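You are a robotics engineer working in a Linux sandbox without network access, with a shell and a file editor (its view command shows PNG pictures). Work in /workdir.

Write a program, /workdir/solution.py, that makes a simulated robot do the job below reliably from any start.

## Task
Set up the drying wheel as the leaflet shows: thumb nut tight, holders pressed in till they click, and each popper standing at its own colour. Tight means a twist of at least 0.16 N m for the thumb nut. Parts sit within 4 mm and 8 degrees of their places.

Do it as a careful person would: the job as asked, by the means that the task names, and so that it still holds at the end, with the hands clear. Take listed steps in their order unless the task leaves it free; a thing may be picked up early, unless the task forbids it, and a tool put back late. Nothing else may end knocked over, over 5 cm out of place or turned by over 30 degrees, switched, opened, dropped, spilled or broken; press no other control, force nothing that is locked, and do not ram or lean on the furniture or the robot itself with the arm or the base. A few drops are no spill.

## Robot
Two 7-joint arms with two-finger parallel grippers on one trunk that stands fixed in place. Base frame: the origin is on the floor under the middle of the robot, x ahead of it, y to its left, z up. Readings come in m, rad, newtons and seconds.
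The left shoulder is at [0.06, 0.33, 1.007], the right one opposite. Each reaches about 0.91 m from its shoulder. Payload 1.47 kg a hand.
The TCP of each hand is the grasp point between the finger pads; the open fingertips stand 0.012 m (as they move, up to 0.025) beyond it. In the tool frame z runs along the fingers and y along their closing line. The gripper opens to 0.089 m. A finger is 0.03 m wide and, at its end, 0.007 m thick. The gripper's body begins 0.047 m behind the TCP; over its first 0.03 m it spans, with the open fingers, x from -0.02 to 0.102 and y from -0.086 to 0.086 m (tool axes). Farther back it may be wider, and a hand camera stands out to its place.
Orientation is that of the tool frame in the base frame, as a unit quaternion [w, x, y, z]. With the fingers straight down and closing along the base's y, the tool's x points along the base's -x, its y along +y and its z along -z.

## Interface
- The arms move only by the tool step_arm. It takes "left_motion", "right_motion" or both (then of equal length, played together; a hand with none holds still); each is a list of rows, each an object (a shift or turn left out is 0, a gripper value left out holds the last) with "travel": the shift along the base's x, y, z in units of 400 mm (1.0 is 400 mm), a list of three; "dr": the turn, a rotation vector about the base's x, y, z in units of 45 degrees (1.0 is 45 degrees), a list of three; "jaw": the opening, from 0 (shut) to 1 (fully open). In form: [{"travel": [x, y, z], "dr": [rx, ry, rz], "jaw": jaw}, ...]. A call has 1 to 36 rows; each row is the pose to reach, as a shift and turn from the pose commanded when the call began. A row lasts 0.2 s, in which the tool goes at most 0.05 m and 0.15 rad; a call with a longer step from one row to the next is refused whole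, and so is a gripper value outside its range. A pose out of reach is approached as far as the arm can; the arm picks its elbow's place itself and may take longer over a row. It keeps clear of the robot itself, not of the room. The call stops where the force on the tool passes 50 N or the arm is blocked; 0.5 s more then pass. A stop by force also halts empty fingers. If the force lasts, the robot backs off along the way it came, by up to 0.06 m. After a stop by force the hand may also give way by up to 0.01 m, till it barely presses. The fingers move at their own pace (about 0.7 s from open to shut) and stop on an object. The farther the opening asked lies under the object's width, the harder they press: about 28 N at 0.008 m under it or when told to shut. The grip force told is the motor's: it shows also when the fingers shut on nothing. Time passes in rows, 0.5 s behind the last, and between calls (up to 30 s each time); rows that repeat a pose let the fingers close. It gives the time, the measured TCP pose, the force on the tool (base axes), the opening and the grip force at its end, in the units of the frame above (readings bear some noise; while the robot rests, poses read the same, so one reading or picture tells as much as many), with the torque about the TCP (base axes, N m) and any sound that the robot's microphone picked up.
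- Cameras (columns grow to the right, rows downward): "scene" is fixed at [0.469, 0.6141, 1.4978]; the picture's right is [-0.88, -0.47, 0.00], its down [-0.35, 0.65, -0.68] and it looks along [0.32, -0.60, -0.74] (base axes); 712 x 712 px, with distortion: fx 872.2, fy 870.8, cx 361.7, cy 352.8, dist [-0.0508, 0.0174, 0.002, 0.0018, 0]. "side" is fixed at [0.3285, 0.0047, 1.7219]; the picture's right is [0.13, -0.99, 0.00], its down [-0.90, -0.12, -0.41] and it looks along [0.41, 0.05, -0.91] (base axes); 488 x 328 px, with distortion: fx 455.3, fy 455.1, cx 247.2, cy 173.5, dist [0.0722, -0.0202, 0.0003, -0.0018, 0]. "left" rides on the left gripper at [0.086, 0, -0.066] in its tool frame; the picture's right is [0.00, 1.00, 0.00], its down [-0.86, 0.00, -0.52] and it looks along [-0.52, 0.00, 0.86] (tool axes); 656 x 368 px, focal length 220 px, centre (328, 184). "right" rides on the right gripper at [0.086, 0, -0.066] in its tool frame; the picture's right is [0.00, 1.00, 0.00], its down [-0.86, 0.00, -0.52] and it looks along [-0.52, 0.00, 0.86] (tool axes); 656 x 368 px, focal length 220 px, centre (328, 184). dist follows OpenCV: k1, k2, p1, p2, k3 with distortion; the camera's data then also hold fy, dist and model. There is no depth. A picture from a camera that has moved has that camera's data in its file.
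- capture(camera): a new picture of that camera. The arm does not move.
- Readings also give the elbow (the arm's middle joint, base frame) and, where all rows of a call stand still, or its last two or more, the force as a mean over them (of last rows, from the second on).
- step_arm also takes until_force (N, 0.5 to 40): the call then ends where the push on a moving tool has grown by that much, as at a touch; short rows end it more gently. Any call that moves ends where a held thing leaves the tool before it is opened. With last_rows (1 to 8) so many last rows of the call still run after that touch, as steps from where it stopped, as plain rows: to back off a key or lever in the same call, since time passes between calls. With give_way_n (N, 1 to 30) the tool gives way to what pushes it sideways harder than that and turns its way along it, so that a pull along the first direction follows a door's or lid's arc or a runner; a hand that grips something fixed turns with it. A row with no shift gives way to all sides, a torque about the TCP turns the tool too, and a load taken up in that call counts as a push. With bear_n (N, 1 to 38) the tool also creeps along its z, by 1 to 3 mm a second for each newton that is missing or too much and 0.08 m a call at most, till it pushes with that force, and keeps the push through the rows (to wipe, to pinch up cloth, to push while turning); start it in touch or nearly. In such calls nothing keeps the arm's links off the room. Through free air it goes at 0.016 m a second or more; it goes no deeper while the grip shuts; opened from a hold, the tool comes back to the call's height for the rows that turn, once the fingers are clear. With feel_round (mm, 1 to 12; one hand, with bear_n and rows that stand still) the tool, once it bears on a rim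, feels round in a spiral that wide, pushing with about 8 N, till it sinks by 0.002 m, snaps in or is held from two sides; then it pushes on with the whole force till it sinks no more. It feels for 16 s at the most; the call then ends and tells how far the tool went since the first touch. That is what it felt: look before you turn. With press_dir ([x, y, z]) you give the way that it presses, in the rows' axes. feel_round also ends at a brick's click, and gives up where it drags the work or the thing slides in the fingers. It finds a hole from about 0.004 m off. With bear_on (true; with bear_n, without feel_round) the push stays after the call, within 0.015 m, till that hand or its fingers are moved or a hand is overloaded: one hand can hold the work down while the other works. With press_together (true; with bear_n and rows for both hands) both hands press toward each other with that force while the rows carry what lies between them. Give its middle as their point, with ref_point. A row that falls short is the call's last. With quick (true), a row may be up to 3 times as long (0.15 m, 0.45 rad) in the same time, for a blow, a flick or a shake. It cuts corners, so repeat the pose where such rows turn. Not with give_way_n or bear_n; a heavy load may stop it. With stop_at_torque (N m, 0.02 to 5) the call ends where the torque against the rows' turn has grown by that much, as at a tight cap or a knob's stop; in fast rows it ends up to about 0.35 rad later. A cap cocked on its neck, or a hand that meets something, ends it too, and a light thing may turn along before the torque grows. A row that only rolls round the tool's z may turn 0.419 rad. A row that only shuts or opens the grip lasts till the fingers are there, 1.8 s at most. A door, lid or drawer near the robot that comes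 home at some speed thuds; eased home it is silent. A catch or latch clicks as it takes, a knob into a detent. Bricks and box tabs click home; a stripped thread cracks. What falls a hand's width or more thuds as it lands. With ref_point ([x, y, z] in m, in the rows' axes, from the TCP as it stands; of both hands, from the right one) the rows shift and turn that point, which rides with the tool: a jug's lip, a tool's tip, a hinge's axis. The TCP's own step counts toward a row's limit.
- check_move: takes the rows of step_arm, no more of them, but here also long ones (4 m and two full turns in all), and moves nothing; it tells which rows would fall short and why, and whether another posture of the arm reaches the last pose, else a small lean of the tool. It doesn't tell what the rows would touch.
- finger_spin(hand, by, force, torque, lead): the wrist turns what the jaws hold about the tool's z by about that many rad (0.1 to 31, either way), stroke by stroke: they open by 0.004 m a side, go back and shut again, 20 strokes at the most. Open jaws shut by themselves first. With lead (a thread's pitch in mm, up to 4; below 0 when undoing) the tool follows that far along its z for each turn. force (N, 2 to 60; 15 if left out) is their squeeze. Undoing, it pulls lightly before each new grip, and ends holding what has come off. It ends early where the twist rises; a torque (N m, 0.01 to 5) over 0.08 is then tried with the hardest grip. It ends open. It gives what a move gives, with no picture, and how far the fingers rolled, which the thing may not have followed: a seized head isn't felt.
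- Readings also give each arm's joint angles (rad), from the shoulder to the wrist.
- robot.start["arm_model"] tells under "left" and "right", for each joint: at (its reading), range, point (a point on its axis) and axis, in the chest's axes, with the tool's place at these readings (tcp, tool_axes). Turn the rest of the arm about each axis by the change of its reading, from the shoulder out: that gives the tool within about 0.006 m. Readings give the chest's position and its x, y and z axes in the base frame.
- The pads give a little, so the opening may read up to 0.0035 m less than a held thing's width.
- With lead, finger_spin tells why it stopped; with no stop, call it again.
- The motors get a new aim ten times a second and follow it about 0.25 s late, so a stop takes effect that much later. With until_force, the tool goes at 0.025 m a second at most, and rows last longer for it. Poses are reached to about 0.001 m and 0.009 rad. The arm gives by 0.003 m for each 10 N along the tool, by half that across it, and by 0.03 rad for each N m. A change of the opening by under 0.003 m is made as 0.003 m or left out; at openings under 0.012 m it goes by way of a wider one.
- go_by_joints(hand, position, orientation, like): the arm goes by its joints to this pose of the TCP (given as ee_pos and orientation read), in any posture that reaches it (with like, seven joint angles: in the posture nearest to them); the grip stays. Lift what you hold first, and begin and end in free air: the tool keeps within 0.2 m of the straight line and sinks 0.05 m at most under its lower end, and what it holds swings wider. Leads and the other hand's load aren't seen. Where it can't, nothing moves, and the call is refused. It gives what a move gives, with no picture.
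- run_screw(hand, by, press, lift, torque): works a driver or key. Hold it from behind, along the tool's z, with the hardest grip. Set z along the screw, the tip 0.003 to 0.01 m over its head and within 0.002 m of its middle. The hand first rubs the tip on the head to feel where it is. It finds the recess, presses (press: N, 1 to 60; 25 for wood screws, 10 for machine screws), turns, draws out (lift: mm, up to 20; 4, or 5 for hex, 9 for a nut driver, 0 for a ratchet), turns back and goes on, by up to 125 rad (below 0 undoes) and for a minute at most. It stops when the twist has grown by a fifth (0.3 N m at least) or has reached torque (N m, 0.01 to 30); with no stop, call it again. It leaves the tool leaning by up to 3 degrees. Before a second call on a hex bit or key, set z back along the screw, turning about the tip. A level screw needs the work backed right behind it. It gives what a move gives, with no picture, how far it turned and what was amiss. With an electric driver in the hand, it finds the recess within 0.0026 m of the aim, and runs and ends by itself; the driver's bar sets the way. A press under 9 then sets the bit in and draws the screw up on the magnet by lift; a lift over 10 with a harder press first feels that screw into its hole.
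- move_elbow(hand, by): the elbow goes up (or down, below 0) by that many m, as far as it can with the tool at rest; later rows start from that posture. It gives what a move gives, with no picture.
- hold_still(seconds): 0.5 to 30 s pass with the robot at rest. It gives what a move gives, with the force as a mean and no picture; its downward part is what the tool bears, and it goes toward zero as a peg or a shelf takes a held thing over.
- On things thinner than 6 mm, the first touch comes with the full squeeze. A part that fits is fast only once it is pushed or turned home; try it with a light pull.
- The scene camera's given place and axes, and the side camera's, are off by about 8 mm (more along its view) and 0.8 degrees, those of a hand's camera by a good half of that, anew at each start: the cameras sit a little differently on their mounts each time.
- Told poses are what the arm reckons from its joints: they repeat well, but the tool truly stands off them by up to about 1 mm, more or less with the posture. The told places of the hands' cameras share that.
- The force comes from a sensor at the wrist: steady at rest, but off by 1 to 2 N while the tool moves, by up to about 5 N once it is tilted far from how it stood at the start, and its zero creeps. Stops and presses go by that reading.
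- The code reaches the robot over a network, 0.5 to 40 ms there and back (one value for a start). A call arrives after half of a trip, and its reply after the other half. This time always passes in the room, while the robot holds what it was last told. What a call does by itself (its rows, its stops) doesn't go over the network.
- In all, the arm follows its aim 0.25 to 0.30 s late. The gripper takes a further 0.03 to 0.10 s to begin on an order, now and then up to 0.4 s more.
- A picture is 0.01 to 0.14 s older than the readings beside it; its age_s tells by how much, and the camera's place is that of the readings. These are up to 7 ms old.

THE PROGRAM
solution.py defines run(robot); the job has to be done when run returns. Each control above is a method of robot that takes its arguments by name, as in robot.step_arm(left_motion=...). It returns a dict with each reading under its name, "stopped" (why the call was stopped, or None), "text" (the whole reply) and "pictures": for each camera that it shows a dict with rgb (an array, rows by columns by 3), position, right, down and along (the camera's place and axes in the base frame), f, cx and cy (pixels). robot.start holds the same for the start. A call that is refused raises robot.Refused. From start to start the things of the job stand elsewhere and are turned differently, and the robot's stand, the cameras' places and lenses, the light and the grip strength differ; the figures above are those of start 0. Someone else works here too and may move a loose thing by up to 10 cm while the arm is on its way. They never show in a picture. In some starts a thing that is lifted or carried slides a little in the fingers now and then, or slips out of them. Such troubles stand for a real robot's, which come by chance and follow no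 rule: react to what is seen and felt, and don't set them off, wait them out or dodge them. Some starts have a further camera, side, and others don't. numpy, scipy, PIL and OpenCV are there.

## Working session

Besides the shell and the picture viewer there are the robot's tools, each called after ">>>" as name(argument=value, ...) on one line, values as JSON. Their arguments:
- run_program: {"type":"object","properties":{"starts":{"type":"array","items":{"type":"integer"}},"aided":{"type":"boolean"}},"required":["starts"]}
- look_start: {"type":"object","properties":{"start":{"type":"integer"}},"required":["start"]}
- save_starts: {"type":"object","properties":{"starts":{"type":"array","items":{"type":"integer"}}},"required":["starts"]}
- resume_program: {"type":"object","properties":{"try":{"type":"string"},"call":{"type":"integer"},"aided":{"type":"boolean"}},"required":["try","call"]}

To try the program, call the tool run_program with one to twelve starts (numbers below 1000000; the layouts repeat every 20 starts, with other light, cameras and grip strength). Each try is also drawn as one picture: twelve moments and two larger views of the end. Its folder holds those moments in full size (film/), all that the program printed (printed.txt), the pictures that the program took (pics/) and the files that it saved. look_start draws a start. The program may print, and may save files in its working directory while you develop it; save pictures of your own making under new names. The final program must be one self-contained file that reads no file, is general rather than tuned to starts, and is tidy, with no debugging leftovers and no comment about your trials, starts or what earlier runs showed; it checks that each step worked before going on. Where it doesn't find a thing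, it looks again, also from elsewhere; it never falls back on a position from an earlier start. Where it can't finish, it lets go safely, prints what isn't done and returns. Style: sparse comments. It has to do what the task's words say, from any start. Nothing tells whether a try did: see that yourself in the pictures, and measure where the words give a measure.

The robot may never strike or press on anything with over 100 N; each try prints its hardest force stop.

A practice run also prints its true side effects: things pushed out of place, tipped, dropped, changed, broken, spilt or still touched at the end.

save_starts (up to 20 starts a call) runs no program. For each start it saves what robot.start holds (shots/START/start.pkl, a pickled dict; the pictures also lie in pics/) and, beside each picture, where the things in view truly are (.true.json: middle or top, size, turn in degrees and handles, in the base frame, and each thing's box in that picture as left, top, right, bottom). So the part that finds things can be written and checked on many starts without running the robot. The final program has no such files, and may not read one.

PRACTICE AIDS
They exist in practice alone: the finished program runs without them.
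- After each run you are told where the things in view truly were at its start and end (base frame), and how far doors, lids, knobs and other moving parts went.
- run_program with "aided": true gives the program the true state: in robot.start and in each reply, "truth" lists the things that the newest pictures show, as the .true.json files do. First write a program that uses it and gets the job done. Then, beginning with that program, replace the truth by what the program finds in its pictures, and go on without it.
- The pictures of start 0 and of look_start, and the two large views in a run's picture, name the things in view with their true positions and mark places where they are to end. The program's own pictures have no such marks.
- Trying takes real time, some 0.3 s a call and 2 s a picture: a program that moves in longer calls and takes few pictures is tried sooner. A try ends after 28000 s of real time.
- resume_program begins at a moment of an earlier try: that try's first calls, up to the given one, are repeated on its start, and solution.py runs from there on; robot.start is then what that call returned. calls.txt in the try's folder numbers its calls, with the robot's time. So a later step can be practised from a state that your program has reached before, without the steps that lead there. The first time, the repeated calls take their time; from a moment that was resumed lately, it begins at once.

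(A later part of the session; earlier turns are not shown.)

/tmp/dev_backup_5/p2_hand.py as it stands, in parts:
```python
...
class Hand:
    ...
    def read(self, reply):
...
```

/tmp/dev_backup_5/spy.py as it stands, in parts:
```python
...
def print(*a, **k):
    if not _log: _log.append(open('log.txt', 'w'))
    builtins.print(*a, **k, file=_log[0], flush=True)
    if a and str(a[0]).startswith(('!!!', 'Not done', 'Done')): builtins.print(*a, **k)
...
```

```bash
cd /workdir && sed -n 1,330p dev/p3*.py
```

```text
# ---------------------------------------------------------------- the job

# Where the camera looks down from (x, y), in rounds; later rounds are for what has not been found.
LOOKOUTS = [[(0.60, -0.15), (0.72, -0.15), (0.76, 0.05), (0.74, 0.18), (0.66, 0.24), (0.58, 0.18), (0.62, 0.02)],
            [(0.48, -0.28), (0.48, -0.08), (0.48, 0.12), (0.60, -0.36), (0.76, -0.28)]]
# Head (from the arm's bearing) and lean in degrees, and distance, of the looks that calibrate a camera.
CALIBRATION_LOOKS = [(0, 31, 0.24), (-65, 12, 0.18), (0, 31, 0.18), (0, 8, 0.18), (65, 12, 0.18), (110, 0, 0.18),
                     (-110, 0, 0.18)]
ATTEMPTS = 5
TWIST = 0.25     # N m on the thumb nut
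OPENING = 0.018  # how much wider than a part the fingers open
PLACING_LEANS = np.radians(np.arange(-20, 71, 10))

Pick = namedtuple('Pick', 'cost hand tool grip width gap')


def standing(base, point, yaw):
    """The pose at a point of the base, square to it and facing yaw."""
    return base * upright(point, yaw - base.yaw)


def rack_between(a, b):
    """Points on top of the rack that two neighbours stand in, with heights over the mat."""
    (margin, height), (x, y, _) = RACKS[a.shape], b.pose.at - a.pose.at
    middle = upright((a.pose.at + b.pose.at) * (0.5, 0.5, 0), np.arctan2(y, x))
    return middle(block(np.hypot(x, y) / 2 + margin, margin, [height]))


def distance_to_path(points, start, end):
    way = (end - start)[:2]
    share = np.clip((points - start)[:, :2] @ way / (way @ way + 1e-9), 0, 1)
    return np.linalg.norm((points - start)[:, :2] - share[:, None] * way, axis=1)


class Job:
    def __init__(self, robot):
        self.robot = robot
        self.hands = [Hand(robot, 'right'), Hand(robot, 'left')]
        self.busy = None
        self.mat = None
        self.parts = []
        self.wheel = self.motor = None
        self.ring_colours = self.popper_for = None
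        self.kit = self.racks = self.first_views = None
        self.mounted = []
        self.seated, self.standing = {}, {}

    # ---- moving about

    def others(self, *parts):
        return [part for part in self.parts if part not in parts]

    def spares(self, shape):
        return [part for part in self.parts if part.shape is shape and part not in self.mounted]

    def passing_height(self, start, goal, load=None, grip=None):
        """A TCP height at which the hand and its load clear everything between two poses."""
        wrists = [tool(-0.12 * UP) for tool in (start, goal)]
        lanes = [(start.at, goal.at, 0.1, 0.045),
                 (*wrists, 0.1, 0.06 + 0.12 * max(start.axis[2], goal.axis[2]))]
        if load:
            hanging = np.vstack([tool.turn.apply(grip(hull)) for tool in (start, goal) for hull in load.shape.hulls()])
            lanes.append((start.at, goal.at, np.hypot(*hanging.T[:2]).max() + 0.022, 0.015 - hanging[:, 2].min()))
        points = np.vstack([hull for part in self.others(load) for hull in part.hulls()] + [np.zeros(3)])
        return max(self.mat + 0.15, *(points[distance_to_path(points, a, b) < width, 2].max(initial=0) + margin
                                      for a, b, width, margin in lanes))

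    def travel(self, hand, goal, gap=None):
        """Up, across and, feeling the way, down."""
        height = self.passing_height(hand.tool, goal, hand.load, hand.grip)
        if hand.tool.at[2] < height - 0.002:
            hand.go(hand.within_reach(hand.tool.shifted((height - hand.tool.at[2]) * UP)))
        hand.go(hand.within_reach(goal.shifted((height - goal.at[2]) * UP)) if goal.at[2] < height else goal, gap)
        if goal.at[2] < height:
            hand.go(goal, stride=0.005, until_force=10)

    def park(self, hand):
        goal = Pose(hand.shoulder + 0.5 * level(0.3 * hand.sign) + 0.03 * UP, attitude(0, 0))
        if hand.tool.at[2] < goal.at[2] - 0.06:
            self.travel(hand, goal)
        if hand.joints[1] < 0:
            hand.unfold(goal)
        elif apart(hand.tool.at, goal.at) > 0.01:
            hand.go(goal)

    def use(self, hand):
        """Give this hand the table to itself."""
        if self.busy is not hand:
            self.park(self.hands[hand is self.hands[0]])
            self.park(hand)
            self.busy = hand
        if self.wheel and hand.mat is None:
            self.calibrate(hand)
        if self.wheel:
            for part in self.others(*self.mounted, self.wheel):
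                part.pose = part.pose.shifted((hand.mat - self.mat) * UP)
            self.mat = hand.mat

    def look_down(self, hand, point, distance):
        """A picture from straight above, or from as near to that as the arm reaches."""
        tool = aimed(np.array(point), distance, 0.5 * hand.bearing(point), CAMERA_DOWN)
        if self.mat is None:
            hand.go(hand.within_reach(tool))
        else:
            tool = tool.shifted(max(self.passing_height(tool, tool) - tool.at[2], 0) * UP)
            self.travel(hand, hand.within_reach(tool), FULL_GAP)
        return hand.look()

    # ---- finding things

    def search_wheel(self):
        for x, y in sum(LOOKOUTS, []):
            hand = self.hands[y > 0]
            self.use(hand)
            view = self.look_down(hand, (x, y, hand.shoulder[2]), 0.12)
            heights = np.arange(0.6, 0.9, 0.015) if self.mat is None else self.mat + np.arange(-0.01, 0.1, 0.015)
            pose = find_wheel(view, view.eye, 0.3, heights)
            if pose:
                return pose
        raise Trouble('the wheel is not in sight')

    def calibrate(self, hand):
        """Measure how the hand's camera sits on its mount, from several looks at the wheel."""
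        hand.mount, hand.white = Pose(np.zeros(3)), np.ones(3)
        centre, sightings = self.wheel.pose.at, []
        for head, lean, distance in CALIBRATION_LOOKS:
            head = hand.bearing(centre) - hand.sign * np.radians(head)
            tool = hand.within_reach(aimed(centre, distance, head, np.radians(lean)))
            if sightings:
                hand.go(tool)
            else:
                self.travel(hand, tool, FULL_GAP)
            view = hand.look()
            seen = find_wheel(view, centre, 0.04, centre[2] + np.arange(-0.024, 0.025, 0.008))
            if seen:
                sightings.append((view, seen))
                centre = sightings[0][1].at
            if len(sightings) == 6:
                break
        if len(sightings) < 4:
            raise Trouble('the wheel is not where it was seen')
        mount, pose, misfit = camera_mount(sightings)
        if misfit > 1.5:
            raise Trouble('the looks at the wheel do not agree')
        view, seen = sightings[0]
        white = view.colour(seen(circle((0, 0, 0), 0.038, 36)))
        hand.mount, hand.white = mount, white / white.mean()
        hand.mat = pose.at[2] - DISC_HEIGHT - MOTOR.rest * (self.wheel in self.mounted)
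        self.wheel.pose = facing_like(pose, self.wheel.pose)

    def meet_wheel(self):
        pose = self.search_wheel()
        self.mat = pose.at[2] - DISC_HEIGHT
        self.wheel = Part(WHEEL, pose)
        self.parts = [self.wheel]
        hand = min(self.hands, key=lambda hand: apart(hand.shoulder, pose.at))
        self.use(hand)
        self.read_wheel(hand)

    def read_wheel(self, hand):
        """Find the wheel's pin hole and the colours of its rings."""
        for distance in (0.2, 0.26):
            view = self.look_down(hand, self.wheel.pose.at, distance)
            pose = find_wheel(view, self.wheel.pose.at, 0.11, [self.mat + DISC_HEIGHT])
            pose = pose and pin_hole_facing(view, pose)
            colours = pose and [view.colour(pose(circle(seat, 0.012, 24))) for seat in SEATS]
            if colours and all(colour is not None for colour in colours):
                self.wheel.pose, self.ring_colours = upright(pose.at, pose.yaw), colours
                return
        raise Trouble('the pin hole and rings of the wheel cannot be made out')

    def take_stock(self, wanted):
        """Look over the table until as many loose parts of each shape are seen as wanted."""
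        hand, views = self.busy, []
        for lookouts in LOOKOUTS:
            views += [self.look_down(hand, (x, y, self.mat), 0.31) for x, y in lookouts]
            middle = np.mean([view.eye for view in views], axis=0)
            for shape, count in wanted.items():
                self.parts = self.others(*self.spares(shape))
                poses = find_parts(views, shape, (middle[0], middle[1], self.mat + shape.rest), 0.42)
                for pose in poses:
                    if len(self.spares(shape)) < count and not self.taken(pose.at):
                        self.parts.append(Part(shape, pose))
                        if shape is POPPER:
                            colours = [face_colour(view, shape, pose) for view in views if apart(view.eye, pose.at) < 0.25]
                            self.parts[-1].colour = max((c for c in colours if c is not None), key=saturation)
            if all(len(self.spares(shape)) == count for shape, count in wanted.items()):
                self.first_views = [view.past(self.parts, 0) for view in views]
                return
        raise Trouble('not in sight: ' + ', '.join(s.name for s, n in wanted.items() if len(self.spares(s)) < n))

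    def taken(self, point):
        """Whether a known part already stands at this place."""
        return any(apart(point, part.pose.at) < 0.8 * part.shape.radius + 0.008 for part in self.parts)

    def spot(self, views, part, point):
        """The evidence for the part near a point, however it lies, and its likeliest pose there."""
        shape, found = part.shape, [(0.0, None)]
        views = sorted(views, key=lambda view: apart(view.eye, point))[:6]
        floors = [self.mat] + [self.wheel.pose.at[2]] * (apart(point, self.wheel.pose.at) < 0.19)
        for floor in floors:
            free = [view.past(self.others(part), floor) for view in views]
            for height in {shape.rest, *np.arange(0.003, 0.046, 0.006)}:
                for guess in guesses(free, shape, np.array([point[0], point[1], floor + height]), 0.09 + shape.length / 2):
                    if self.coloured_like(part, head_colour(free, shape, guess)):
                        pose, met = track(free, shape, guess, loose(0.003, 0.003, 0.1, 0.1))
                        if met > 0.5 and not self.sunk(Part(shape, pose)):
                            found.append((evidence(free, self.first_views, shape, pose), pose))
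        return max(found, key=lambda item: item[0])

    def within_kit(self, point):
        sides = ConvexHull(self.kit).equations
        return (sides[:, :2] @ point[:2] + sides[:, 2] < 0).all()

    def sunk(self, part):
        """Whether a part posed so would reach down into the wheel or the mat."""
        disc = self.wheel.pose.at
        if apart(part.middle, disc) < WHEEL_RADIUS and part.middle[2] > disc[2] and part.foot < disc[2] - 0.003:
            return all(apart(part.middle, seat) > 0.005 for seat in self.wheel.pose(SEATS))
        return self.within_kit(part.middle) and part.foot < self.mat - 0.003

    def coloured_like(self, part, colour):
        if colour is None or (saturation(colour) > 0.3) != (part.shape is POPPER):
            return False
        return part.shape is not POPPER or part is min(self.popper_for, key=lambda other: unlike(other.colour, colour))

    def locate(self, part):
        """Look for a part that is not where it was: close by, under the wheel's rim, then everywhere."""
        if part is self.wheel:
            part.pose = self.search_wheel()
            self.read_wheel(self.busy)
            part.lost = False
            return
        here = np.append(part.pose.at[:2], min(part.pose.at[2], self.wheel.pose.at[2] + part.shape.rest))
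        part.pose, views, best = upright(here), [], (2.5, None)
        for points in ([here, *circle(here, 0.1, 4)], circle(self.wheel.pose.at, 0.16, 6), *LOOKOUTS):
            views += [self.look_down(self.busy, (point[0], point[1], self.mat), 0.29) for point in points]
            for point in points:
                if best[0] < 3.5:
                    best = max(best, self.spot(views, part, point), key=lambda found: found[0])
            if best[0] >= 3.5:
                break
        if best[1] is None:
            raise Trouble('a %s is not in sight' % part.shape.name)
        part.pose, part.lost = best[1], False

    def measure_motor(self, hand):
        flange = self.motor.pose.at
        views = [self.look_down(hand, flange, 0.19)]
        poses = find_parts(views, MOTOR, flange, 0.12)
        if not poses:
            raise Trouble('the motor is not where it was seen')
        flange = poses[0].at
        for head in (0.7, -0.7):
            tool = aimed(flange, 0.19, hand.bearing(flange) + head, np.radians(12))
            if hand.spare_reach(tool) > 0.005:
                self.travel(hand, tool)
                views.append(hand.look())
        pose, met = track(views, MOTOR, poses[0], loose(0.002, 0.002), (2, 1.5, 1.5))
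        pose = pin_facing(views[:1], pose)
        if met < 0.5 or not pose:
            raise Trouble("the motor's flange and pin cannot be made out")
        self.motor.pose = pose

    def follow(self, view, part, spread=(0.003, 0.0005)):
        """Update a part that should be about where it was. Tells whether it is."""
        view = view.past(self.others(part), part.pose.at[2])
        faces = [] if part is self.wheel else round_faces(view, part.shape, part.pose.at, 0.012)
        starts = [part.pose, *(Pose(face, part.pose.turn) for face in faces)]
        pose, met = best_track([view], part.shape, starts, loose(*spread), (6, 4, 2.5, 1.5, 1.5)[bool(faces):])
        if met < (0.55 if part is self.wheel else 0.4):
            return False
        if part is self.wheel:
            for rider in [*self.seated.values(), *self.standing.values()]:
                rider.pose = pose * part.pose.inverse() * rider.pose
        part.pose = pose
        return True

    def follow_wheel(self, view):
        if not self.follow(view, self.wheel, (0.002, 0.001, 0.01, 0.06)):
            raise Trouble('the wheel is not where it was seen')

    def follow_load(self, hand, view):
        """Measure how the load sits in the fingers, as it may have slid or tipped there."""
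        part, pads = hand.load, hand.tool((0, 0, 0.015))
        across = hand.tool.turn.apply([0, 1, 0])
        ahead, arm, flat = np.cross(UP, across), part.pose.at - pads, part.shape in (COLLAR, NUT)
        shifts = [[*shift, 0, 0, 0] for shift in (0.001 * across, 0.002 * UP, 0.001 * ahead)]
        turns = [[*np.cross(turn, arm), *turn] for turn in (0.03 * across, 0.01 * ahead, 0.03 * UP)]
        tips = [0] if flat else [0, -0.04, 0.04, -0.08, 0.08, -0.12, 0.12]
        starts = [Pose(pads - slide * UP, Rot.from_rotvec(tip * across)) * part.pose.shifted(-pads)
                  for tip, slide in product(tips, (0, 0.003, 0.006))]
        pose, met = best_track([view], part.shape, starts, np.array(shifts[:2] if flat else shifts + turns))
        if met > 0.35:
            part.pose = pose
            hand.hold(part)

    def follow_popper(self, view, seat):
        """Measure how a popper leans in its holder. Gives how far its top is off, or None if it is not there."""
        popper = self.popper_for[seat]
        foot = upright(self.seated[seat].pose.at - PEG_DEPTH * UP)
        top = foot.at + POPPER.length * UP
        view = view.past(self.others(popper), top[2] + 0.01)
        freedom = np.vstack([[[*np.cross(axis, POPPER.length * UP), *axis] for axis in 0.05 * np.eye(3)[:2]],
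                             loose(0.0005, 0.0005)])
        leans = [np.cross(UP, face - top) / POPPER.length for face in round_faces(view, POPPER, top, 0.011) or [top]]
        starts = [foot * Pose(np.zeros(3), Rot.from_rotvec(lean)) * upright(POPPER.length * UP) for lean in leans]
        pose, met = best_track([view], POPPER, starts, freedom, (2.5, 1.5, 1.5))
        if met < 0.35:
            return None
        popper.pose = pose
        return (pose.at - foot.at) * (1, 1, 0)

    # ---- picking and placing

    def fence(self):
        """Points round the kit that stand for whatever is beside it."""
        around = np.vstack([circle((x, y, self.mat), 0.055, 12) for x, y in self.kit])
        corners = around[ConvexHull(around[:, :2]).vertices]
        posts = np.vstack([np.linspace(a, b, int(apart(a, b) / 0.012) + 2)
                           for a, b in zip(corners, np.roll(corners, 1, 0))])
        return np.vstack([posts + z * UP for z in (0.06, 0.08, 0.1)])

    def obstacles(self, part):
        return np.vstack([self.racks + self.mat * UP, *(other.cloud() for other in self.others(part))])

    def crowding(self, part, point, inner, depth, least=0.001):
        """A function that rates how near a hand comes to other things while it has the part at this point.
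        It leaves out what lies within inner of the point, or more than depth under it."""
        clouds = []
```

```bash
cd /workdir && sed -n 331,600p dev/p3*.py
```

```text
        for points in (self.obstacles(part), self.fence()):
            off = np.linalg.norm(points[:, :2] - point[:2], axis=1)
            clouds.append(points[(off > inner) & (off < 0.16) & (points[:, 2] > point[2] - depth)])

        def rate(tool, gap):
            kit, fence = (clearance(tool, gap, points) for points in clouds)
            if kit < least:
                return np.inf
            return 200 * max(0.012 - kit, 0) + 2000 * max(0.001 - kit, 0) + 60 * max(0.008 - fence, 0)
        return rate

    def plan(self, part, place, hands=None):
        """The cost, hand, lean and heads at both ends of the best way to take a part to its place."""
        shape, best = part.shape, (np.inf,)
        ends = (part.pose.at, place.at)
        crowding = [self.crowding(part, end, shape.width / 2, shape.dip) for end in ends]
        heads = np.radians(np.arange(-120, 121, 10))
        for hand, lean in product(hands or self.hands, np.radians(np.arange(0, 33, 4))):
            grip = grip_on(shape, lean)
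            bite_lost = 0.015 * np.sin(lean) / (shape.crown + shape.dip)
            tools = [upright(end, hand.bearing(end)) * grip for end in ends]
            if bite_lost > 0.5 or min(hand.spare_reach(tool) for tool in tools) < 0:
                continue
            height = self.passing_height(*tools, part, grip.inverse())

            def cost(k, head):
                tool, swing = upright(ends[k], head) * grip, abs(head - hand.bearing(ends[k]))
                spare = min(hand.spare_reach(tool), hand.spare_reach(tool.shifted((height - tool.at[2]) * UP)))
                if spare < 0.004 or swing > 2.3:
                    return np.inf
                return crowding[k](tool, shape.width + OPENING) + 50 * max(0.025 - spare, 0) + 0.1 * swing

            first = hand.bearing(ends[0]) + heads
            second = first + wrap(place.yaw - part.pose.yaw) if shape is WHEEL else hand.bearing(ends[1]) + heads
            picks, puts = (np.array([cost(k, head) for head in row]) for k, row in enumerate((first, second)))
            i, j = [(picks + puts).argmin()] * 2 if shape is WHEEL else (picks.argmin(), puts.argmin())
            total = picks[i] + puts[j] + lean + 3 * bite_lost + 0.3 * (hand is not self.busy)
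            if total < best[0]:
                best = (total, hand, lean, first[i], second[j])
        return best

    def take(self, part, place, hands=None):
        """Pick up a part for this place. Gives the hand and the yaw at which to put the part there."""
        shape = part.shape
        for _ in range(8):
            if part.lost:
                self.locate(part)
            cost, *way = self.plan(part, place, hands) if part.pose.tilt < 0.15 else (np.inf,)
            if not np.isfinite(cost) and shape is WHEEL:
                raise Trouble('the wheel is out of reach')
            if not np.isfinite(cost):
                self.set_right(part)
                continue
            hand, lean, head, last_head = way
            self.use(hand)
            grip, planned = grip_on(shape, lean), part.pose
            above = (shape.crown + shape.dip + 0.012) * UP
            self.travel(hand, upright(part.pose.at + above, head) * grip, shape.width + OPENING)
            part.lost = not self.follow(hand.look(), part)
            if part.lost or apart(planned.at, part.pose.at) > 0.008:
                continue
            hand.go(upright(part.pose.at + above, head) * grip, exact=True)
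            if hand.move(upright(part.pose.at, head) * grip, stride=0.005, settle=2, until_force=6):
                raise Trouble('the fingers met something beside the %s' % shape.name)
            part.lost = not self.follow(hand.look(), part, (0.002, 0.0005))
            if part.lost:
                continue
            hand.jaws(0)
            if abs(hand.gap - shape.width + 0.001) > 0.003:
                hand.jaws(shape.width + OPENING)
                continue
            if shape is not WHEEL:
                part.pose = upright(part.pose.at, head)
            part.home = part.pose
            hand.hold(part)
            hand.grip.at[1] = 0
            hand.move(hand.tool.shifted(0.025 * UP), stride=0.008)
            return hand, place.yaw if shape is WHEEL else last_head
        raise Trouble('the %s could not be gripped' % shape.name)

    def hover(self, hand, place, height, follow_base, aside=0.0):
        """Bring the load over its place. One picture shows both the load and the base that it goes on."""
        def over(shift=0.0):
            return hand.placing(place().shifted(height * UP - shift * level(place().yaw)))

        self.travel(hand, over(aside))
        for _ in range(3):
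            view = hand.look()
            self.follow_load(hand, view)
            follow_base(view)
            if np.linalg.norm(over(aside).at - hand.tool.at) < 0.003:
                return hand.go(over(), exact=True)
            hand.go(over(aside))
        raise Trouble('the %s does not come to rest over its place' % hand.load.shape.name)

    def touch_down(self, hand, place, force, stride=0.0016, **options):
        """Lower the load until it touches. Gives how far it then stands above its place."""
        down = (place.at[2] - hand.load.pose.at[2] - 0.004) * UP
        hand.move(hand.tool.shifted(down), stride=stride, settle=2, until_force=force, **options)
        return hand.load.pose.at[2] - place.at[2]

    def insert(self, hand, place, near, **options):
        """Lower a small load to within near of its place, tapping round for the hole if need be."""
        above = self.touch_down(hand, place, 3, **options)
        middle = hand.tool.shifted(0.002 * UP)
        for offset in [np.zeros(3), *np.vstack([circle((0, 0, 0), 0.0009 * k, 2 + 4 * k) for k in (1, 2, 3)])]:
            if above < near:
                break
            hand.go(hand.tool.shifted(0.002 * UP))
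            hand.go(Pose(np.append(middle.at[:2], hand.tool.at[2]) + offset, middle.turn), exact=True)
            above = self.touch_down(hand, place, 2.5, 0.001, **options)
        if not -0.004 < above < near:
            raise Trouble('the %s does not go into its place' % hand.load.shape.name)
        return above

    def leave(self, hand):
        """Let go of the load and rise clear of it."""
        shape = hand.load.shape
        hand.release(shape.width + OPENING)
        hand.go(hand.tool.shifted((shape.crown + shape.dip + 0.012) * UP))

    def put_back(self, hand):
        """Set the load down where it was picked up, or else on a free spot, or else straight under the hand."""
        part = hand.load
        places = [self.resting_place(hand, part, hand.grip, lean, self.free_spots(part))
                  for lean in PLACING_LEANS
                  if abs(Pose(UP, attitude(0, lean) * hand.grip.turn).tilt - np.pi / 2) < 0.09]
        for place in filter(None, [part.home, *places[:1]]):
            try:
                return self.set_down(hand, place)
            except (Trouble, self.robot.Refused):
                if not hand.load:
                    return
        hand.move(hand.tool.shifted((self.mat - hand.tool.at[2]) * UP), stride=0.005, until_force=3)
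        part.lost = True
        self.leave(hand)

    # ---- parts that have fallen over or lie in a tight place

    def free_spots(self, part):
        """Places on the mat, within the kit as it was laid out, that have room round them."""
        grid = np.array(list(product(*map(np.arange, self.kit.min(0), self.kit.max(0), (0.025, 0.025)), [self.mat])))
        taken = self.obstacles(part)
        return [spot for spot in grid
                if self.within_kit(spot) and np.hypot(*(taken - spot).T[:2]).min() > 0.04 + part.shape.length / 3]

    def can_stand_up(self, pose, points):
        """Whether a hand can grip a part that lies so in the way that lets it be turned upright."""
        tool = Pose(pose.at + 0.012 * UP, attitude(pose.heading, PLACING_LEANS[0]))
        return any(hand.spare_reach(tool) > 0.03 and abs(wrap(pose.heading - hand.bearing(tool.at))) < 2.2
                   for hand in self.hands) and clearance(tool, 0.045, points) > 0.012

    def resting_place(self, hand, part, grip, lean, spots):
        """The best pose in which a hand with this grip and lean can leave the part on a spot, or None."""
        best, points, gap = (np.inf, None), self.obstacles(part), part.shape.width + OPENING
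        for spot, swing in product(spots, np.radians(np.arange(-80, 81, 20))):
            turned = Part(part.shape, Pose(np.zeros(3), attitude(hand.bearing(spot) + swing, lean) * grip.turn))
            pose = turned.pose.shifted(spot - np.append(turned.middle[:2], turned.foot))
            tool = pose * grip.inverse()
            cost = abs(swing) * (0.2 + abs(lean)) + 3 * min(apart(spot, other.shoulder) for other in self.hands)
            if cost < best[0] and pose.tilt > 0.1 and not self.can_stand_up(pose, points):
                cost += 3
            spare = min(hand.spare_reach(tool), hand.spare_reach(tool.shifted(0.08 * UP)))
            fall = max(spot[2] + 0.001 - lowest(tool, gap), 0)
            if cost < best[0] and spare > 0.01 and fall < 0.008:
                cost += 100 * max(0.02 - (room := clearance(tool, gap, points)), 0)
                best = (cost, pose) if room > 0.005 and cost < best[0] else best
        return best[1]

    def way_out(self, part):
        """The level shift that brings a part out from under the wheel."""
        hull, hub, shift = np.vstack(part.hulls()), self.wheel.pose.at, np.zeros(3)
        outward = (part.middle - hub) * (1, 1, 0) / apart(part.middle, hub)
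        while hull[:, 2].max() < hub[2] and np.hypot(*(hull + shift - hub).T[:2]).min() < WHEEL_RADIUS + 0.004:
            shift = shift + 0.004 * outward
        return shift

    def odd_picks(self, part):
        """Ways to lift a part as it lies."""
        rate, out = self.crowding(part, part.middle, 0, 0.03, -0.003), self.way_out(part)
        for flaw, tool, grip, width in odd_grips(part):
            if np.isinf(rate(tool, width + 0.005)):
                continue
            near = (tool * Pose(-0.03 * UP)).shifted(out)
            path = [tool, tool * Pose(-0.015 * UP), tool.shifted(out), near, near.shifted(0.03 * UP)]
            flaw += 2 * sum(np.linalg.norm(tool.at - miss.at) < 0.01 for miss in part.misses)
            for hand, slack in product(self.hands, (OPENING, 0.01, 0.005)):
                swing = abs(wrap(hand.angles(tool)[0] - hand.bearing(tool.at)))
                spare = min(hand.spare_reach(pose) for pose in path)
                if spare > 0.004 and swing < 3:
                    cost = flaw + 0.5 * max(rate(pose, width + slack) for pose in [*path, near.shifted(0.06 * UP)])
                    cost += 0.2 * swing + 50 * max(0.025 - spare, 0) + 80 * (OPENING - slack)
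                    if np.isfinite(cost):
                        yield Pick(cost + 0.3 * (hand is not self.busy), hand, tool, grip, width, width + slack)

    def plan_regrip(self, part):
        """The best pick, with the pose in which to leave the part: upright if that can be done, else lying."""
        ways = []
        for pick, lean in product(self.odd_picks(part), PLACING_LEANS):
            tilt = Pose(UP, attitude(0, lean) * pick.grip.turn).tilt
            if tilt < 0.05 or abs(tilt - np.pi / 2) < 0.2:
                detour = (tilt > 0.05) * (5 + 10 * abs(tilt - np.pi / 2))
                ways.append((pick.cost + abs(lean) + detour, pick, lean, tilt < 0.05))
        spots = self.free_spots(part)
        holders = [holder.pose.at - PEG_DEPTH * UP for seat, holder in self.seated.items() if seat not in self.standing]
        for _, pick, lean, stands in sorted(ways, key=lambda way: way[0])[:300]:
            place = self.resting_place(pick.hand, part, pick.grip, lean,
                                       holders if stands and part.shape is POPPER else spots)
            if place:
                return pick, place
        raise Trouble('a %s cannot be gripped where it lies' % part.shape.name)

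    def set_right(self, part):
        """Pick up a part that cannot be taken as it lies, and set it down in a better way."""
        (_, hand, tool, grip, width, gap), place = self.plan_regrip(part)
        self.use(hand)
        seat, out, back = part.pose.inverse() * tool, self.way_out(part), Pose(-0.03 * UP)
        self.travel(hand, (tool * back).shifted(out), gap)
        part.lost = not self.follow(hand.look(), part, (0.002, 0.001, 0.02, 0.04))
        if part.lost or np.linalg.norm(part.pose(seat.at) - tool.at) > 0.005:
            return
        tool = part.pose * seat
        hand.go(tool * back, exact=True, stride=0.005, until_force=6)
        if hand.move(tool, stride=0.005, settle=2, until_force=4):
            hand.move(hand.tool * Pose(-0.0015 * UP), settle=1)
        if np.linalg.norm(tool.at - hand.tool.at) < 0.006:
            hand.jaws(0)
        if abs(hand.gap - width + 0.001) > 0.003:
            hand.jaws(gap)
            hand.move(tool * back, stride=0.008)
            hand.move((tool * back).shifted(out))
            part.misses.append(tool)
            part.lost = True
            return
        part.pose, part.home = hand.tool * grip, None
        hand.hold(part)
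        for goal in (tool.shifted(0.003 * UP), tool.shifted(0.003 * UP + out), (tool * back).shifted(out)):
            hand.move(goal, stride=0.005)
        if part.shape is POPPER and place.tilt < 0.05:
            seat = min(self.seated, key=lambda seat: apart(self.seated[seat].pose.at, place.at))
            self.put_popper(hand, seat, place.yaw)
        else:
            self.set_down(hand, place)

    def set_down(self, hand, place):
        part = hand.load
        self.hover(hand, lambda: place, 0.015, lambda view: None)
        self.insert(hand, place, 0.005 if place is part.home else 0.01)
        self.leave(hand)
        part.pose = place

    def attempt(self, step, *arguments):
        """Do a step, starting it afresh when something goes wrong."""
        for tries_left in range(ATTEMPTS, 0, -1):
            try:
                if self.busy and self.busy.load:
                    self.put_back(self.busy)
                return step(*arguments)
            except (Trouble, self.robot.Refused):
                if tries_left == 1:
                    raise
```

```bash
cd /workdir && cat dev/p4*.py
```

```text
    # ---- the leaflet's steps

    def survey(self):
        self.mounted = []
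        self.meet_wheel()
        self.take_stock({MOTOR: 1, COLLAR: 1, HOLDER: 6, NUT: 1, POPPER: 6})
        self.motor, = self.spares(MOTOR)
        self.mounted.append(self.motor)
        self.kit = np.array([part.pose.at[:2] for part in self.parts])
        self.racks = np.vstack([rack_between(a, b) for shape in RACKS for a, b in combinations(self.spares(shape), 2)
                                if apart(a.pose.at, b.pose.at) < 0.062] + [np.zeros((0, 3))])
        poppers = self.spares(POPPER)
        costs = [[unlike(ring, popper.colour) for popper in poppers] for ring in self.ring_colours]
        self.popper_for = [poppers[k] for k in linear_sum_assignment(costs)[1]]

    def on_wheel(self, point, yaw=0.0):
        return standing(self.wheel.pose, point, yaw)

    def let_go_at(self, hand, place, spread=(0.002, 0.002)):
        """Leave the load at its place and see that it stays there."""
        part = hand.load
        self.leave(hand)
        part.lost = not self.follow(hand.look(), part, spread)
        off = part.pose.at - place.at
        if part.lost or np.hypot(*off[:2]) > 0.004 or abs(off[2]) > 0.006 or part.pose.tilt > 0.06:
            raise Trouble('the %s does not sit in its place' % part.shape.name)

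    def mount_wheel(self):
        self.measure_motor(self.busy)
        place = self.motor.pose.shifted(DISC_HEIGHT * UP)
        hand, _ = self.take(self.wheel, place)
        self.hover(hand, lambda: place, SHAFT_HEIGHT + 0.008, lambda view: None)
        if self.touch_down(hand, place, 6, give_way_n=2) > 0.004:
            hand.feel_round(8)
        if not -0.003 < self.wheel.pose.at[2] - place.at[2] < 0.004:
            raise Trouble('the wheel does not go down over the shaft and pin')
        self.let_go_at(hand, place, (0.003, 0.003, 0.02, 0.05))
        self.mounted.append(self.wheel)

    def mount_collar(self):
        collar, = self.spares(COLLAR)
        point = (HUB_HEIGHT + COLLAR.length) * UP
        hand, yaw = self.take(collar, self.on_wheel(point))
        self.hover(hand, lambda: self.on_wheel(point, yaw), 0.023, self.follow_wheel)
        self.insert(hand, self.on_wheel(point), 0.004, give_way_n=2)
        self.let_go_at(hand, self.on_wheel(point))
        self.mounted.append(collar)

    def start_nut(self):
        nut, = self.spares(NUT)
        point = (SHAFT_HEIGHT - DISC_HEIGHT + NUT.length - 0.001) * UP
        hand = min(self.hands, key=lambda hand: apart(hand.shoulder, self.wheel.pose.at))
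        hand, yaw = self.take(nut, self.on_wheel(point), [hand])
        self.hover(hand, lambda: self.on_wheel(point, yaw), 0.007, self.follow_wheel)
        self.insert(hand, self.on_wheel(point), 0.005)
        self.let_go_at(hand, self.on_wheel(point))
        self.mounted.append(nut)

    def tighten_nut(self):
        hand, nut = self.busy, self.mounted[-1]
        middle = np.append((nut.pose.at + self.wheel.pose.at)[:2] / 2, nut.pose.at[2])
        tool = upright(middle, hand.bearing(middle)) * grip_on(NUT, 0)
        self.travel(hand, tool.shifted(0.024 * UP), NUT.width + OPENING)
        hand.go(tool, exact=True)
        for _ in range(5):
            reply = hand.read(self.robot.finger_spin(hand=hand.side, by=31, force=15, torque=TWIST, lead=THREAD_PITCH_MM))
            if reply['stopped']:
                break
        hand.jaws(NUT.width + OPENING)
        hand.go(hand.tool.shifted(0.03 * UP))
        view = hand.look()
        self.follow_wheel(view)
        tight = self.on_wheel((HUB_HEIGHT + COLLAR.length + NUT.length) * UP)
        nut.pose = tight.shifted(0.003 * UP)
        if not self.follow(view, nut, (0.001, 0.005)) or np.linalg.norm(nut.pose.at - tight.at) > 0.004:
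            raise Trouble('the thumb nut is not down on the collar')
        if 'rose to the torque' not in reply['text']:
            raise Trouble('the thumb nut is not tight')

    def seat_holder(self, seat):
        point = SEATS[seat] + HOLDER_BODY * UP
        holder = min(self.spares(HOLDER),
                     key=lambda part: (part.tries > 2, -part.tries, self.plan(part, self.on_wheel(point))[0]))
        holder.tries += 1
        hand, yaw = self.take(holder, self.on_wheel(point))
        self.hover(hand, lambda: self.on_wheel(point, yaw), 0.013, self.follow_wheel)
        hand.clicked = False
        above = self.insert(hand, self.on_wheel(point), 0.0105)
        hand.press(20, hand.tool.at[2] - above - 0.005)
        if hand.clicked:
            self.centre_wheel(hand, seat)
        self.leave(hand)
        self.follow_wheel(hand.look())
        holder.pose = self.on_wheel(point)
        self.press_home(hand, holder)
        self.mounted.append(holder)
        self.seated[seat] = holder

    def press_home(self, hand, holder):
        """Press on a holder with the edge of the fingertips until it has clicked and sits flat."""
        gap, (head, lean, _) = 0.006, hand.angles(hand.tool)
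        turn = attitude(head, max(lean, 0.2))
        tool = Pose(holder.pose.at - turn.apply((-0.015, 0, fingertip(gap))), turn)
        hand.go(tool.shifted(0.011 * UP), gap, exact=True)
        if hand.move(tool.shifted(-0.005 * UP), stride=0.0016, settle=2, until_force=3) and not hand.clicked:
            hand.press(45, tool.at[2] - 0.007)
        clicked, hand.clicked = hand.clicked, False
        if clicked:
            hand.press(18, tool.at[2] - 0.005)
        for _ in range(2):
            hand.move(tool.shifted(0.02 * UP), stride=0.005, settle=1)
        if not clicked:
            raise Trouble('a holder does not click')

    def centre_wheel(self, hand, seat):
        """With a seated holder in hand, turn the wheel to the middle of its play on the pin."""
        spoke, wanted = hand.load.pose.at - self.wheel.pose.at, self.motor.pose.turn.apply(SEATS[seat])
        angle = np.clip(wrap(np.arctan2(*wanted[1::-1]) - np.arctan2(*spoke[1::-1])), -0.08, 0.08)
        if abs(angle) > 0.012:
            hand.nudge(angle * np.cross(UP, spoke), angle * UP)

    def popper_place(self, seat, yaw=0.0):
        return upright(self.seated[seat].pose.at + (POPPER.length - PEG_DEPTH) * UP, yaw)

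    def put_popper(self, hand, seat, yaw):
        def follow_base(view):
            self.follow_wheel(view)
            self.follow(view, self.seated[seat], (0.001, 0.0003))

        self.hover(hand, lambda: self.popper_place(seat, yaw), 0.025, follow_base, 0.012)
        self.insert(hand, self.popper_place(seat), 0.006)
        self.leave(hand)

    def stand_popper(self, seat):
        popper = self.popper_for[seat]
        hand, yaw = self.take(popper, self.popper_place(seat))
        self.put_popper(hand, seat, yaw)
        view = hand.look()
        self.follow_wheel(view)
        if self.follow_popper(view, seat) is None:
            popper.lost = True
            raise Trouble('a popper does not stand in its holder')
        self.mounted.append(popper)
        self.standing[seat] = popper

    def cage(self, seat, off):
        """The hand and tool pose at which the fingers close along a popper's lean."""
        popper, top = self.standing[seat], self.popper_place(seat)
        rate, ways = self.crowding(popper, popper.pose.at, POPPER.width / 2, POPPER.dip), []
        for hand, side, skew, lean in product(self.hands, (-1, 1), (0, -0.2, 0.2, -0.4, 0.4), np.arange(0, 0.6, 0.07)):
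            head = np.arctan2(off[1], off[0]) + side * np.pi / 2 + skew
            tool = upright(top.at + 0.016 * UP - 0.1 * off, head) * grip_on(POPPER, lean)
            swing = abs(wrap(head - hand.bearing(top.at)))
            if hand.spare_reach(tool.shifted(0.035 * UP)) > 0.005 and swing < 2.3:
                cost = rate(tool, POPPER.width + OPENING) + lean + 0.1 * swing + 3 * abs(skew)
                ways.append((cost + (hand is not self.busy), hand, tool))
        if not any(np.isfinite(way[0]) for way in ways):
            raise Trouble('a leaning popper is out of reach')
        return min(ways, key=lambda way: way[0])[1:]

    def straighten(self, hand, tool):
        """Close the fingers round a leaning popper, short of a grip, so that it rocks upright."""
        self.travel(hand, tool.shifted(0.035 * UP), POPPER.width + 0.026)
        hand.go(tool, exact=True)
        for slack in (0.0145, 0.0105, 0.0065, 0.0025):
            hand.jaws(POPPER.width + slack)
        self.robot.hold_still(seconds=1.5)
        hand.jaws(POPPER.width + 0.026)
        hand.go(tool.shifted(0.035 * UP))

    def inspect(self):
        """Look the wheel over from above, and straighten the poppers that lean."""
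        for _ in range(8):
            for seat in set(self.seated) - set(self.standing):
                self.stand_popper(seat)
            view = self.look_down(self.busy, self.wheel.pose.at, 0.24)
            self.follow_wheel(view)
            offs = {seat: self.follow_popper(view, seat) for seat in self.standing}
            for seat in [seat for seat, off in offs.items() if off is None]:
                self.popper_for[seat].lost = True
                self.mounted.remove(self.standing.pop(seat))
            if len(self.standing) < len(self.seated):
                continue
            cages = [self.cage(seat, off) for seat, off in offs.items() if np.linalg.norm(off) > 0.0035]
            if not cages:
                return
            if all(hand is not self.busy for hand, _ in cages):
                self.use(cages[0][0])
                continue
            for hand, tool in cages:
                if hand is self.busy:
                    self.straighten(hand, tool)
        raise Trouble('a popper keeps leaning in its holder')

    def fill_seats(self, step):
        """Do a step at each seat, the far ones first. One that fails waits till the others have made room."""
        later = []
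        for seat in sorted(range(6), key=lambda seat: -self.wheel.pose(SEATS[seat])[0]):
            try:
                self.attempt(step, seat)
            except Trouble:
                if later:
                    raise
                later.append(seat)
        for seat in later:
            self.attempt(step, seat)

    def work(self):
        for step in (self.survey, self.mount_wheel, self.mount_collar, self.start_nut, self.tighten_nut):
            self.attempt(step)
        self.fill_seats(self.seat_holder)
        self.fill_seats(self.stand_popper)
        self.attempt(self.inspect)

    def undone(self):
        shapes = [part.shape for part in self.mounted]
        counts = [(WHEEL, 1), (COLLAR, 1), (NUT, 1), (HOLDER, 6), (POPPER, 6)]
        return ['%d %s' % (count - shapes.count(shape), shape.name) for shape, count in counts
                if shapes.count(shape) < count]

    def withdraw(self):
        """Set down what is still held and take the hands away."""
        if self.busy and self.busy.load:
            self.put_back(self.busy)
        if self.busy and self.mat is not None:
            self.park(self.busy)
            for hand in self.hands:
                hand.go(hand.tool.shifted(-0.12 * level(hand.bearing(hand.tool.at))))


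def run(robot):
    job = Job(robot)
    try:
        job.work()
        print('Done.')
    except (Trouble, robot.Refused) as trouble:
        print('Not done: %s. Not yet fitted: %s.' % (trouble, ', '.join(job.undone()) or 'nothing'))
    try:
        job.withdraw()
    except (Trouble, robot.Refused) as trouble:
        print('The hand could not be taken away: %s.' % trouble)
```

```bash
cd /workdir && ls runs | tail -8 && grep -n -i "stopped\|50 N\|force pass" runs/038_start31/log.txt | cut -c1-220 | head -8; cat dev/spy.py | head -80; awk 'length>120{print FILENAME": "FNR": "length}' dev/p[0-9]_*.py; python3 -m pyflakes --version
```

```text
036_start20
037_start22
038_start26
038_start27
038_start28
038_start29
038_start30
038_start31
14:  #57 r 90.1 {'bear_n': 8, 'feel_round': 3} [0.6734, 0.0237, 0.8492] F [0.2, -0.1, 0.1] M [0.05, 0.02, 0.01] gap 0.0421 stopped in row 5 (right hand): it sank and bears again, or is held from two sides; the commanded 
51:  #138 l 353.1 {'hand': 'left', 'by': 31, 'force': 15, 'torque': 0.25, 'lead': 1.25} [0.6761, 0.0249, 0.8733] F [0.1, 0.4, 0.2] M [-0.05, -0.02, 0.0] gap 0.0476 the twist at the wrist rose to the torque asked for ['fi
113:  #358 l 647.8 {} [0.629, 0.0536, 0.8676] F [-2.5, 1.2, 4.4] M [0.03, 0.06, 0.02] gap 0.0035 stopped in row 3 (left hand): the force on the tool passed its limit at 50 N (the readings are from after the stop); the co
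114:  #359 l 649.0 {} [0.6293, 0.0534, 0.8671] F [-0.7, 0.6, 7.1] M [0.09, 0.1, 0.03] gap 0.0035  ['stops so far: 1, the hardest at 50 N']
115:  #360 l 650.1 {} [0.6293, 0.0533, 0.8669] F [-0.8, 1.0, 10.3] M [0.09, 0.14, 0.03] gap 0.0035  ['stops so far: 1, the hardest at 50 N']
116:  #361 l 651.3 {} [0.6295, 0.0532, 0.8666] F [-3.1, 2.1, 15.4] M [0.15, 0.23, 0.01] gap 0.0035  ['stops so far: 1, the hardest at 50 N']
117:  #362 l 652.4 {} [0.6293, 0.0532, 0.8664] F [-3.2, 2.1, 18.9] M [0.06, 0.3, 0.0] gap 0.0035  ['stops so far: 1, the hardest at 50 N']
118:  #363 l 653.6 {} [0.6294, 0.0534, 0.8663] F [-1.2, 1.4, 21.3] M [0.09, 0.26, 0.01] gap 0.0035  ['stops so far: 1, the hardest at 50 N']
# dev only: logs calls, replays them offline
import pickle, re, sys
np.set_printoptions(precision=4, suppress=True, linewidth=200)
import builtins
_log = []
def print(*a, **k):
    if not _log: _log.append(open('log.txt', 'w'))
    builtins.print(*a, **k, file=_log[0], flush=True)
    if a and str(a[0]).startswith(('!!!', 'Not done', 'Done')): builtins.print(*a, **k)
class Spy:
    def __init__(s, robot):
        s.r = robot; s.start = robot.start; s.Refused = robot.Refused; s.n = 0; s.truth = robot.start.get('truth')
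        s.f = open('spy.pkl', 'wb'); pickle.dump(('start', {}, robot.start), s.f); s.last = None
    def __getattr__(s, name):
        def call(**kw):
            o = getattr(s.r, name)(**kw); s.n += 1
            pickle.dump((name, kw, o), s.f); s.f.flush()
            if o.get('truth'): s.truth = o['truth']
            if name == 'capture': return o
            h = kw.get('hand') or ('left' if 'left_motion' in kw else 'right')
            opts = {k: v for k, v in kw.items() if 'motion' not in k and k != 'press_dir'}
            extra = [l[:200] for l in o['text'].split('\n') if not l.startswith(('t:', 'left_', 'right_', 'chest', 'right joints allow', 'left joints allow')) and l != o['stopped']]
            if set(opts) - {'until_force'} or extra or o['stopped']:
                print('  #%d' % s.n, h[0], o['t'], opts, o[h + '_ee_pos'], 'F', o[h + '_contact_force'], 'M', o[h + '_moment'], 'gap', o[h + '_finger_gap'], re.sub(r'stopped in row (\d+).*as much as was asked.*', r'TOUCH \1', o['stopped'] or '')[:200], extra or '')
            return o
        return call
def mm(v): return np.round(np.array(v) * 1000, 1).tolist()
def deg(v): return np.round(np.degrees(v), 1).tolist()
def wrapm(cls, name, after):
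    f = getattr(cls, name)
    def g(self, *a, **k):
        pre = after(self, a, None, True)
        r = f(self, *a, **k); after(self, a, (r, pre), False); return r
    setattr(cls, name, g)
def _follow(job, a, r, pre):
    if pre: return a[1].pose
    p = a[1].pose; print('  #%d follow' % job.robot.n, a[1].shape.name, r[0], 'met %.2f' % LAST[0], mm(p.at), 'd', mm(p.at - r[1].at), 'yaw', deg(p.yaw), 'tilt', deg(p.tilt))
def _load(job, a, r, pre):
    h = a[0]
    if pre: return h.grip
    t = min(job.robot.truth or [], key=lambda t: np.linalg.norm(np.array(t['centre']) - h.load.pose.at), default=None)
    mid = h.load.pose((0, 0, (h.load.shape.crown + (0.006 if h.load.shape is POPPER else 0) - h.load.shape.length) / 2))
    print('  #%d load' % job.robot.n, h.load.shape.name, 'met %.2f' % LAST[0], 'd(tool)', mm(h.grip.at - r[1].at), 'rot', deg((h.grip.turn * r[1].turn.inv()).as_rotvec()), 'gap', h.gap, t and ('ERR', mm(mid - t['centre']), t['tilt']))
def _plan(job, a, r, pre):
    if not pre and sys._getframe(2).f_code.co_name == 'take': print('PLAN', a[0].shape.name, mm(a[0].pose.at), '->', mm(a[1].at), 'cost %.2f' % r[0][0], r[0][1:] and r[0][1].side, deg(r[0][2:]))
def _stock(job, a, r, pre):
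    if not pre: print('STOCK mat', mm(job.mat), [(p.shape.name[:6], np.round(p.pose.at * 1000).astype(int).tolist()) for p in job.parts])
def _cal(job, a, r, pre):
    if not pre: print('CAL', a[0].side, mm(a[0].mount.at), deg(a[0].mount.turn.as_rotvec()), 'wheel', mm(job.wheel.pose.at), deg(job.wheel.pose.yaw), 'white', a[0].white)
def _lower(job, a, r, pre):
    if not pre: print('  lower ->', mm(r[0]))
def _pop(job, a, r, pre):
    if not pre: print('  #%d lean' % job.robot.n, a[1], None if r[0] is None else mm(r[0][:2]))
def pp(shape, p): return '%s tilt %.0f head %.0f' % (mm(p(shape.middle)), np.degrees(p.tilt), np.degrees(p.heading))
def _regrip(job, a, r, pre):
    if pre: return
    k, place = r[0]; sh = a[0].shape
    print('REGRIP', sh.name, pp(sh, a[0].pose), '| cost %.1f' % k.cost, k.hand.side, deg(k.hand.angles(k.tool)), 'gap', mm(k.gap), 'mid', mm(k.grip(sh.middle)), '->', pp(sh, place), deg(k.hand.angles(place * k.grip.inverse())))
def _locate(job, a, r, pre):
    if pre: return print('LOCATE', a[0].shape.name, 'call', job.robot.n)
    print('  located', pp(a[0].shape, a[0].pose), 'call', job.robot.n)
    if job.robot.truth:
        t = min(job.robot.truth, key=lambda t: np.linalg.norm(np.array(t['centre']) - a[0].middle)); print('    true', t['name'], mm(t['centre']), t['tilt'])
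def _spot(job, a, r, pre):
    if not pre and r[0][1] is not None: print('  spot %.1f' % r[0][0], pp(a[1].shape, r[0][1]))
LAST = [0]
_track = track
def track(*a, **k):
    r = _track(*a, **k); LAST[0] = r[1]; return r
_best = best_track
def best_track(*a, **k):
    r = _best(*a, **k); LAST[0] = r[1]; return r
for n, f in (('follow', _follow), ('follow_load', _load), ('plan', _plan), ('take_stock', _stock), ('calibrate', _cal), ('touch_down', _lower), ('follow_popper', _pop), ('plan_regrip', _regrip), ('locate', _locate), ('spot', _spot)):
    if hasattr(Job, n): wrapm(Job, n, f)
def save_job(job, name):
    P = lambda p: (p.at, p.turn.as_quat())
    ix = job.parts.index
    st = dict(mat=job.mat, parts=[(p.shape.name, P(p.pose), p.colour) for p in job.parts], rings=job.ring_colours, kit=job.kit, racks=job.racks,
              mounted=[ix(p) for p in job.mounted], seated={k: ix(p) for k, p in job.seated.items()}, standing={k: ix(p) for k, p in job.standing.items()},
              busy=job.hands.index(job.busy), pf=[ix(p) if p in job.parts else None for p in job.popper_for], hands=[(P(h.mount), h.white, h.mat) for h in job.hands], extra=[(p.lost, p.home and P(p.home)) for p in job.parts])
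dev/p3_job.py: 185: 123
dev/p3_job.py: 204: 123
dev/p4_steps.py: 66: 122
python3.13: No module named pyflakes
```

```bash
cd /workdir && cat > tmp/t60.py <<'E'
import pickle, numpy as np, sys
f=open('runs/038_start31/spy.pkl','rb'); n=-1
while True:
    try: name,kw,o=pickle.load(f)
    except EOFError: break
    n+=1
    if 340<=n<=366 and name!='capture':
        print(n, o['left_ee_pos'], o['left_contact_force'], o['left_finger_gap'], [l[:60] for l in o['text'].split('\n') if l.startswith('heard')], (o['stopped'] or '')[:60])
E
python3 tmp/t60.py
cat > tmp/unused.py <<'E'
import ast, re, collections
src=''.join(open(f'/workdir/dev/{n}.py').read() for n in ('p1_vision','p2_hand','p3_job','p4_steps'))
t=ast.parse(src)
words=collections.Counter(re.findall(r'[A-Za-z_]\w*',src))
for node in ast.walk(t):
    names=[]
    if isinstance(node,(ast.FunctionDef,ast.ClassDef)): names=[node.name]
    elif isinstance(node,(ast.Import,ast.ImportFrom)): names=[a.asname or a.name for a in node.names]
    elif isinstance(node,ast.Name) and isinstance(node.ctx,ast.Store): names=[node.id]
    elif isinstance(node,ast.Attribute) and isinstance(node.ctx,ast.Store): names=[node.attr]
    for n in names:
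        if words[n]<2: print('once',n,node.lineno)
for fn in ast.walk(t):
    if isinstance(fn,ast.FunctionDef):
        st={n.id for n in ast.walk(fn) if isinstance(n,ast.Name) and isinstance(n.ctx,ast.Store)}|{a.arg for a in fn.args.args}
        ld={n.id for n in ast.walk(fn) if isinstance(n,ast.Name) and isinstance(n.ctx,ast.Load)}
        for n in st-ld-{'_','self'}: print('unused',fn.name,n)
E
python3 tmp/unused.py
```

```text
340 [0.6201, 0.0584, 0.8499] [-1.4, 1.2, 14.4] 0.0179 [] 
341 [0.6204, 0.0579, 0.8491] [-1.6, 2.0, 17.4] 0.0179 [] 
342 [0.6207, 0.0575, 0.8483] [-0.5, 0.7, 19.9] 0.0179 [] 
343 [0.6208, 0.0576, 0.8481] [-2.0, 1.0, 24.0] 0.0179 [] 
344 [0.6209, 0.0575, 0.8497] [0.3, 0.0, 0.0] 0.0179 [] 
345 [0.6209, 0.0575, 0.8496] [0.3, 0.1, 0.4] 0.0355 [] 
346 [0.6209, 0.0568, 0.8794] [0.1, 0.2, 0.2] 0.0355 [] 
348 [0.6295, 0.0538, 0.8809] [-0.3, 0.5, 0.2] 0.0051 [] 
349 [0.6303, 0.0525, 0.8808] [0.3, 0.5, 0.1] 0.0051 [] 
350 [0.6296, 0.053, 0.8721] [0.2, 0.2, 0.9] 0.0047 [] stopped in row 9 (left hand): the force on the tool changed 
351 [0.6297, 0.0535, 0.8713] [0.1, 1.1, 4.9] 0.0039 [] 
352 [0.6298, 0.0535, 0.871] [0.5, 1.0, 8.0] 0.0039 [] 
353 [0.6298, 0.0529, 0.8705] [-0.5, 1.5, 11.7] 0.0039 [] 
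354 [0.6296, 0.053, 0.8702] [0.2, 0.9, 14.9] 0.0039 [] 
355 [0.6298, 0.0528, 0.8699] [0.9, 0.3, 17.7] 0.0039 [] 
356 [0.63, 0.0528, 0.8695] [0.3, 0.2, 21.3] 0.0039 [] 
357 [0.63, 0.0526, 0.8691] [0.3, 0.1, 24.5] 0.0035 [] 
358 [0.629, 0.0536, 0.8676] [-2.5, 1.2, 4.4] 0.0035 ['heard: snap'] stopped in row 3 (left hand): the force on the tool passed i
359 [0.6293, 0.0534, 0.8671] [-0.7, 0.6, 7.1] 0.0035 [] 
360 [0.6293, 0.0533, 0.8669] [-0.8, 1.0, 10.3] 0.0035 [] 
361 [0.6295, 0.0532, 0.8666] [-3.1, 2.1, 15.4] 0.0035 [] 
362 [0.6293, 0.0532, 0.8664] [-3.2, 2.1, 18.9] 0.0035 [] 
363 [0.6294, 0.0534, 0.8663] [-1.2, 1.4, 21.3] 0.0035 [] 
364 [0.6294, 0.0536, 0.8661] [-3.0, 1.6, 25.3] 0.0035 [] 
365 [0.6293, 0.0531, 0.8677] [-0.6, 0.1, 3.0] 0.0031 [] 
366 [0.6297, 0.0535, 0.8889] [0.3, 0.3, 0.3] 0.0051 [] 
once run 1586
once __call__ 51
once __mul__ 54
```

```bash
cd /workdir && cat > tmp/t61.py <<'E'
import pickle, numpy as np, sys, glob
for p in sorted(glob.glob('runs/0[23]*/spy.pkl')):
    f=open(p,'rb'); prev=None; out=[]
    while True:
        try: name,kw,o=pickle.load(f)
        except Exception: break
        if name!='step_arm': continue
        h='left' if 'left_motion' in kw else 'right'
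        if prev and any(l.startswith('heard') and 'snap' in l for l in o['text'].split('\n')):
            out.append('%.0f%s%s'%(prev[h+'_contact_force'][2], 'g' if o[h+'_finger_gap']>0.012 else 'p', '!' if 'limit' in (o['stopped'] or '') else ''))
        prev=o
    if out: print(p[5:-8], ' '.join(out))
E
python3 tmp/t61.py; grep -h -o "hardest at [0-9]* N" runs/*/log.txt | sort | uniq -c
```

```text
020_start2 19g 18g 18g 20g 16g 20g
020_start6 22g 23g 12g 14g 25g 16g
020_start7 21g 20g 22g 20g 25g 18g
022_start2 20g 18g 18g 20g 14g 20g
023_start3 26g 14g 17g 16g 12g 20g
023_start5 16g 22g 25g 16g 23g 23g
024_start12 17g 20g 22g 14g 10g 14g
024_start13 17g 18g 23g 24g 12g 13g
024_start14 13g 15g 18g 23g 24g 13g
024_start15 14g 18g 16g 14g 21g 20g
024_start16 23g 17g 16g 24g 14g 12g
024_start17 23g 18g 22g 20g 13g
024_start18 23g 26g 19g 23g 11g 16g
024_start19 15g 20g 24g 13g 16g 18g
026_start21 16g 18g 16g 23g 21g 26g
026_start23 22g 23g 12g 11g 14g 23g
034_start21 16g 17g 26p 21p
038_start26 21g 21p 24p 20g 14g 17g
038_start27 11g 13g 24p 20g 11g 13g
038_start28 25p 18g 14g 14g 16g 12g
038_start29 17g 17g 16g 11g 13g 25p
038_start30 11g 15g 19g 20p 14g 24p
038_start31 23p 19g 21p 11g 24p! 16g
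    198 hardest at 50 N
      3 hardest at 57 N
      6 hardest at 58 N
      6 hardest at 59 N
```

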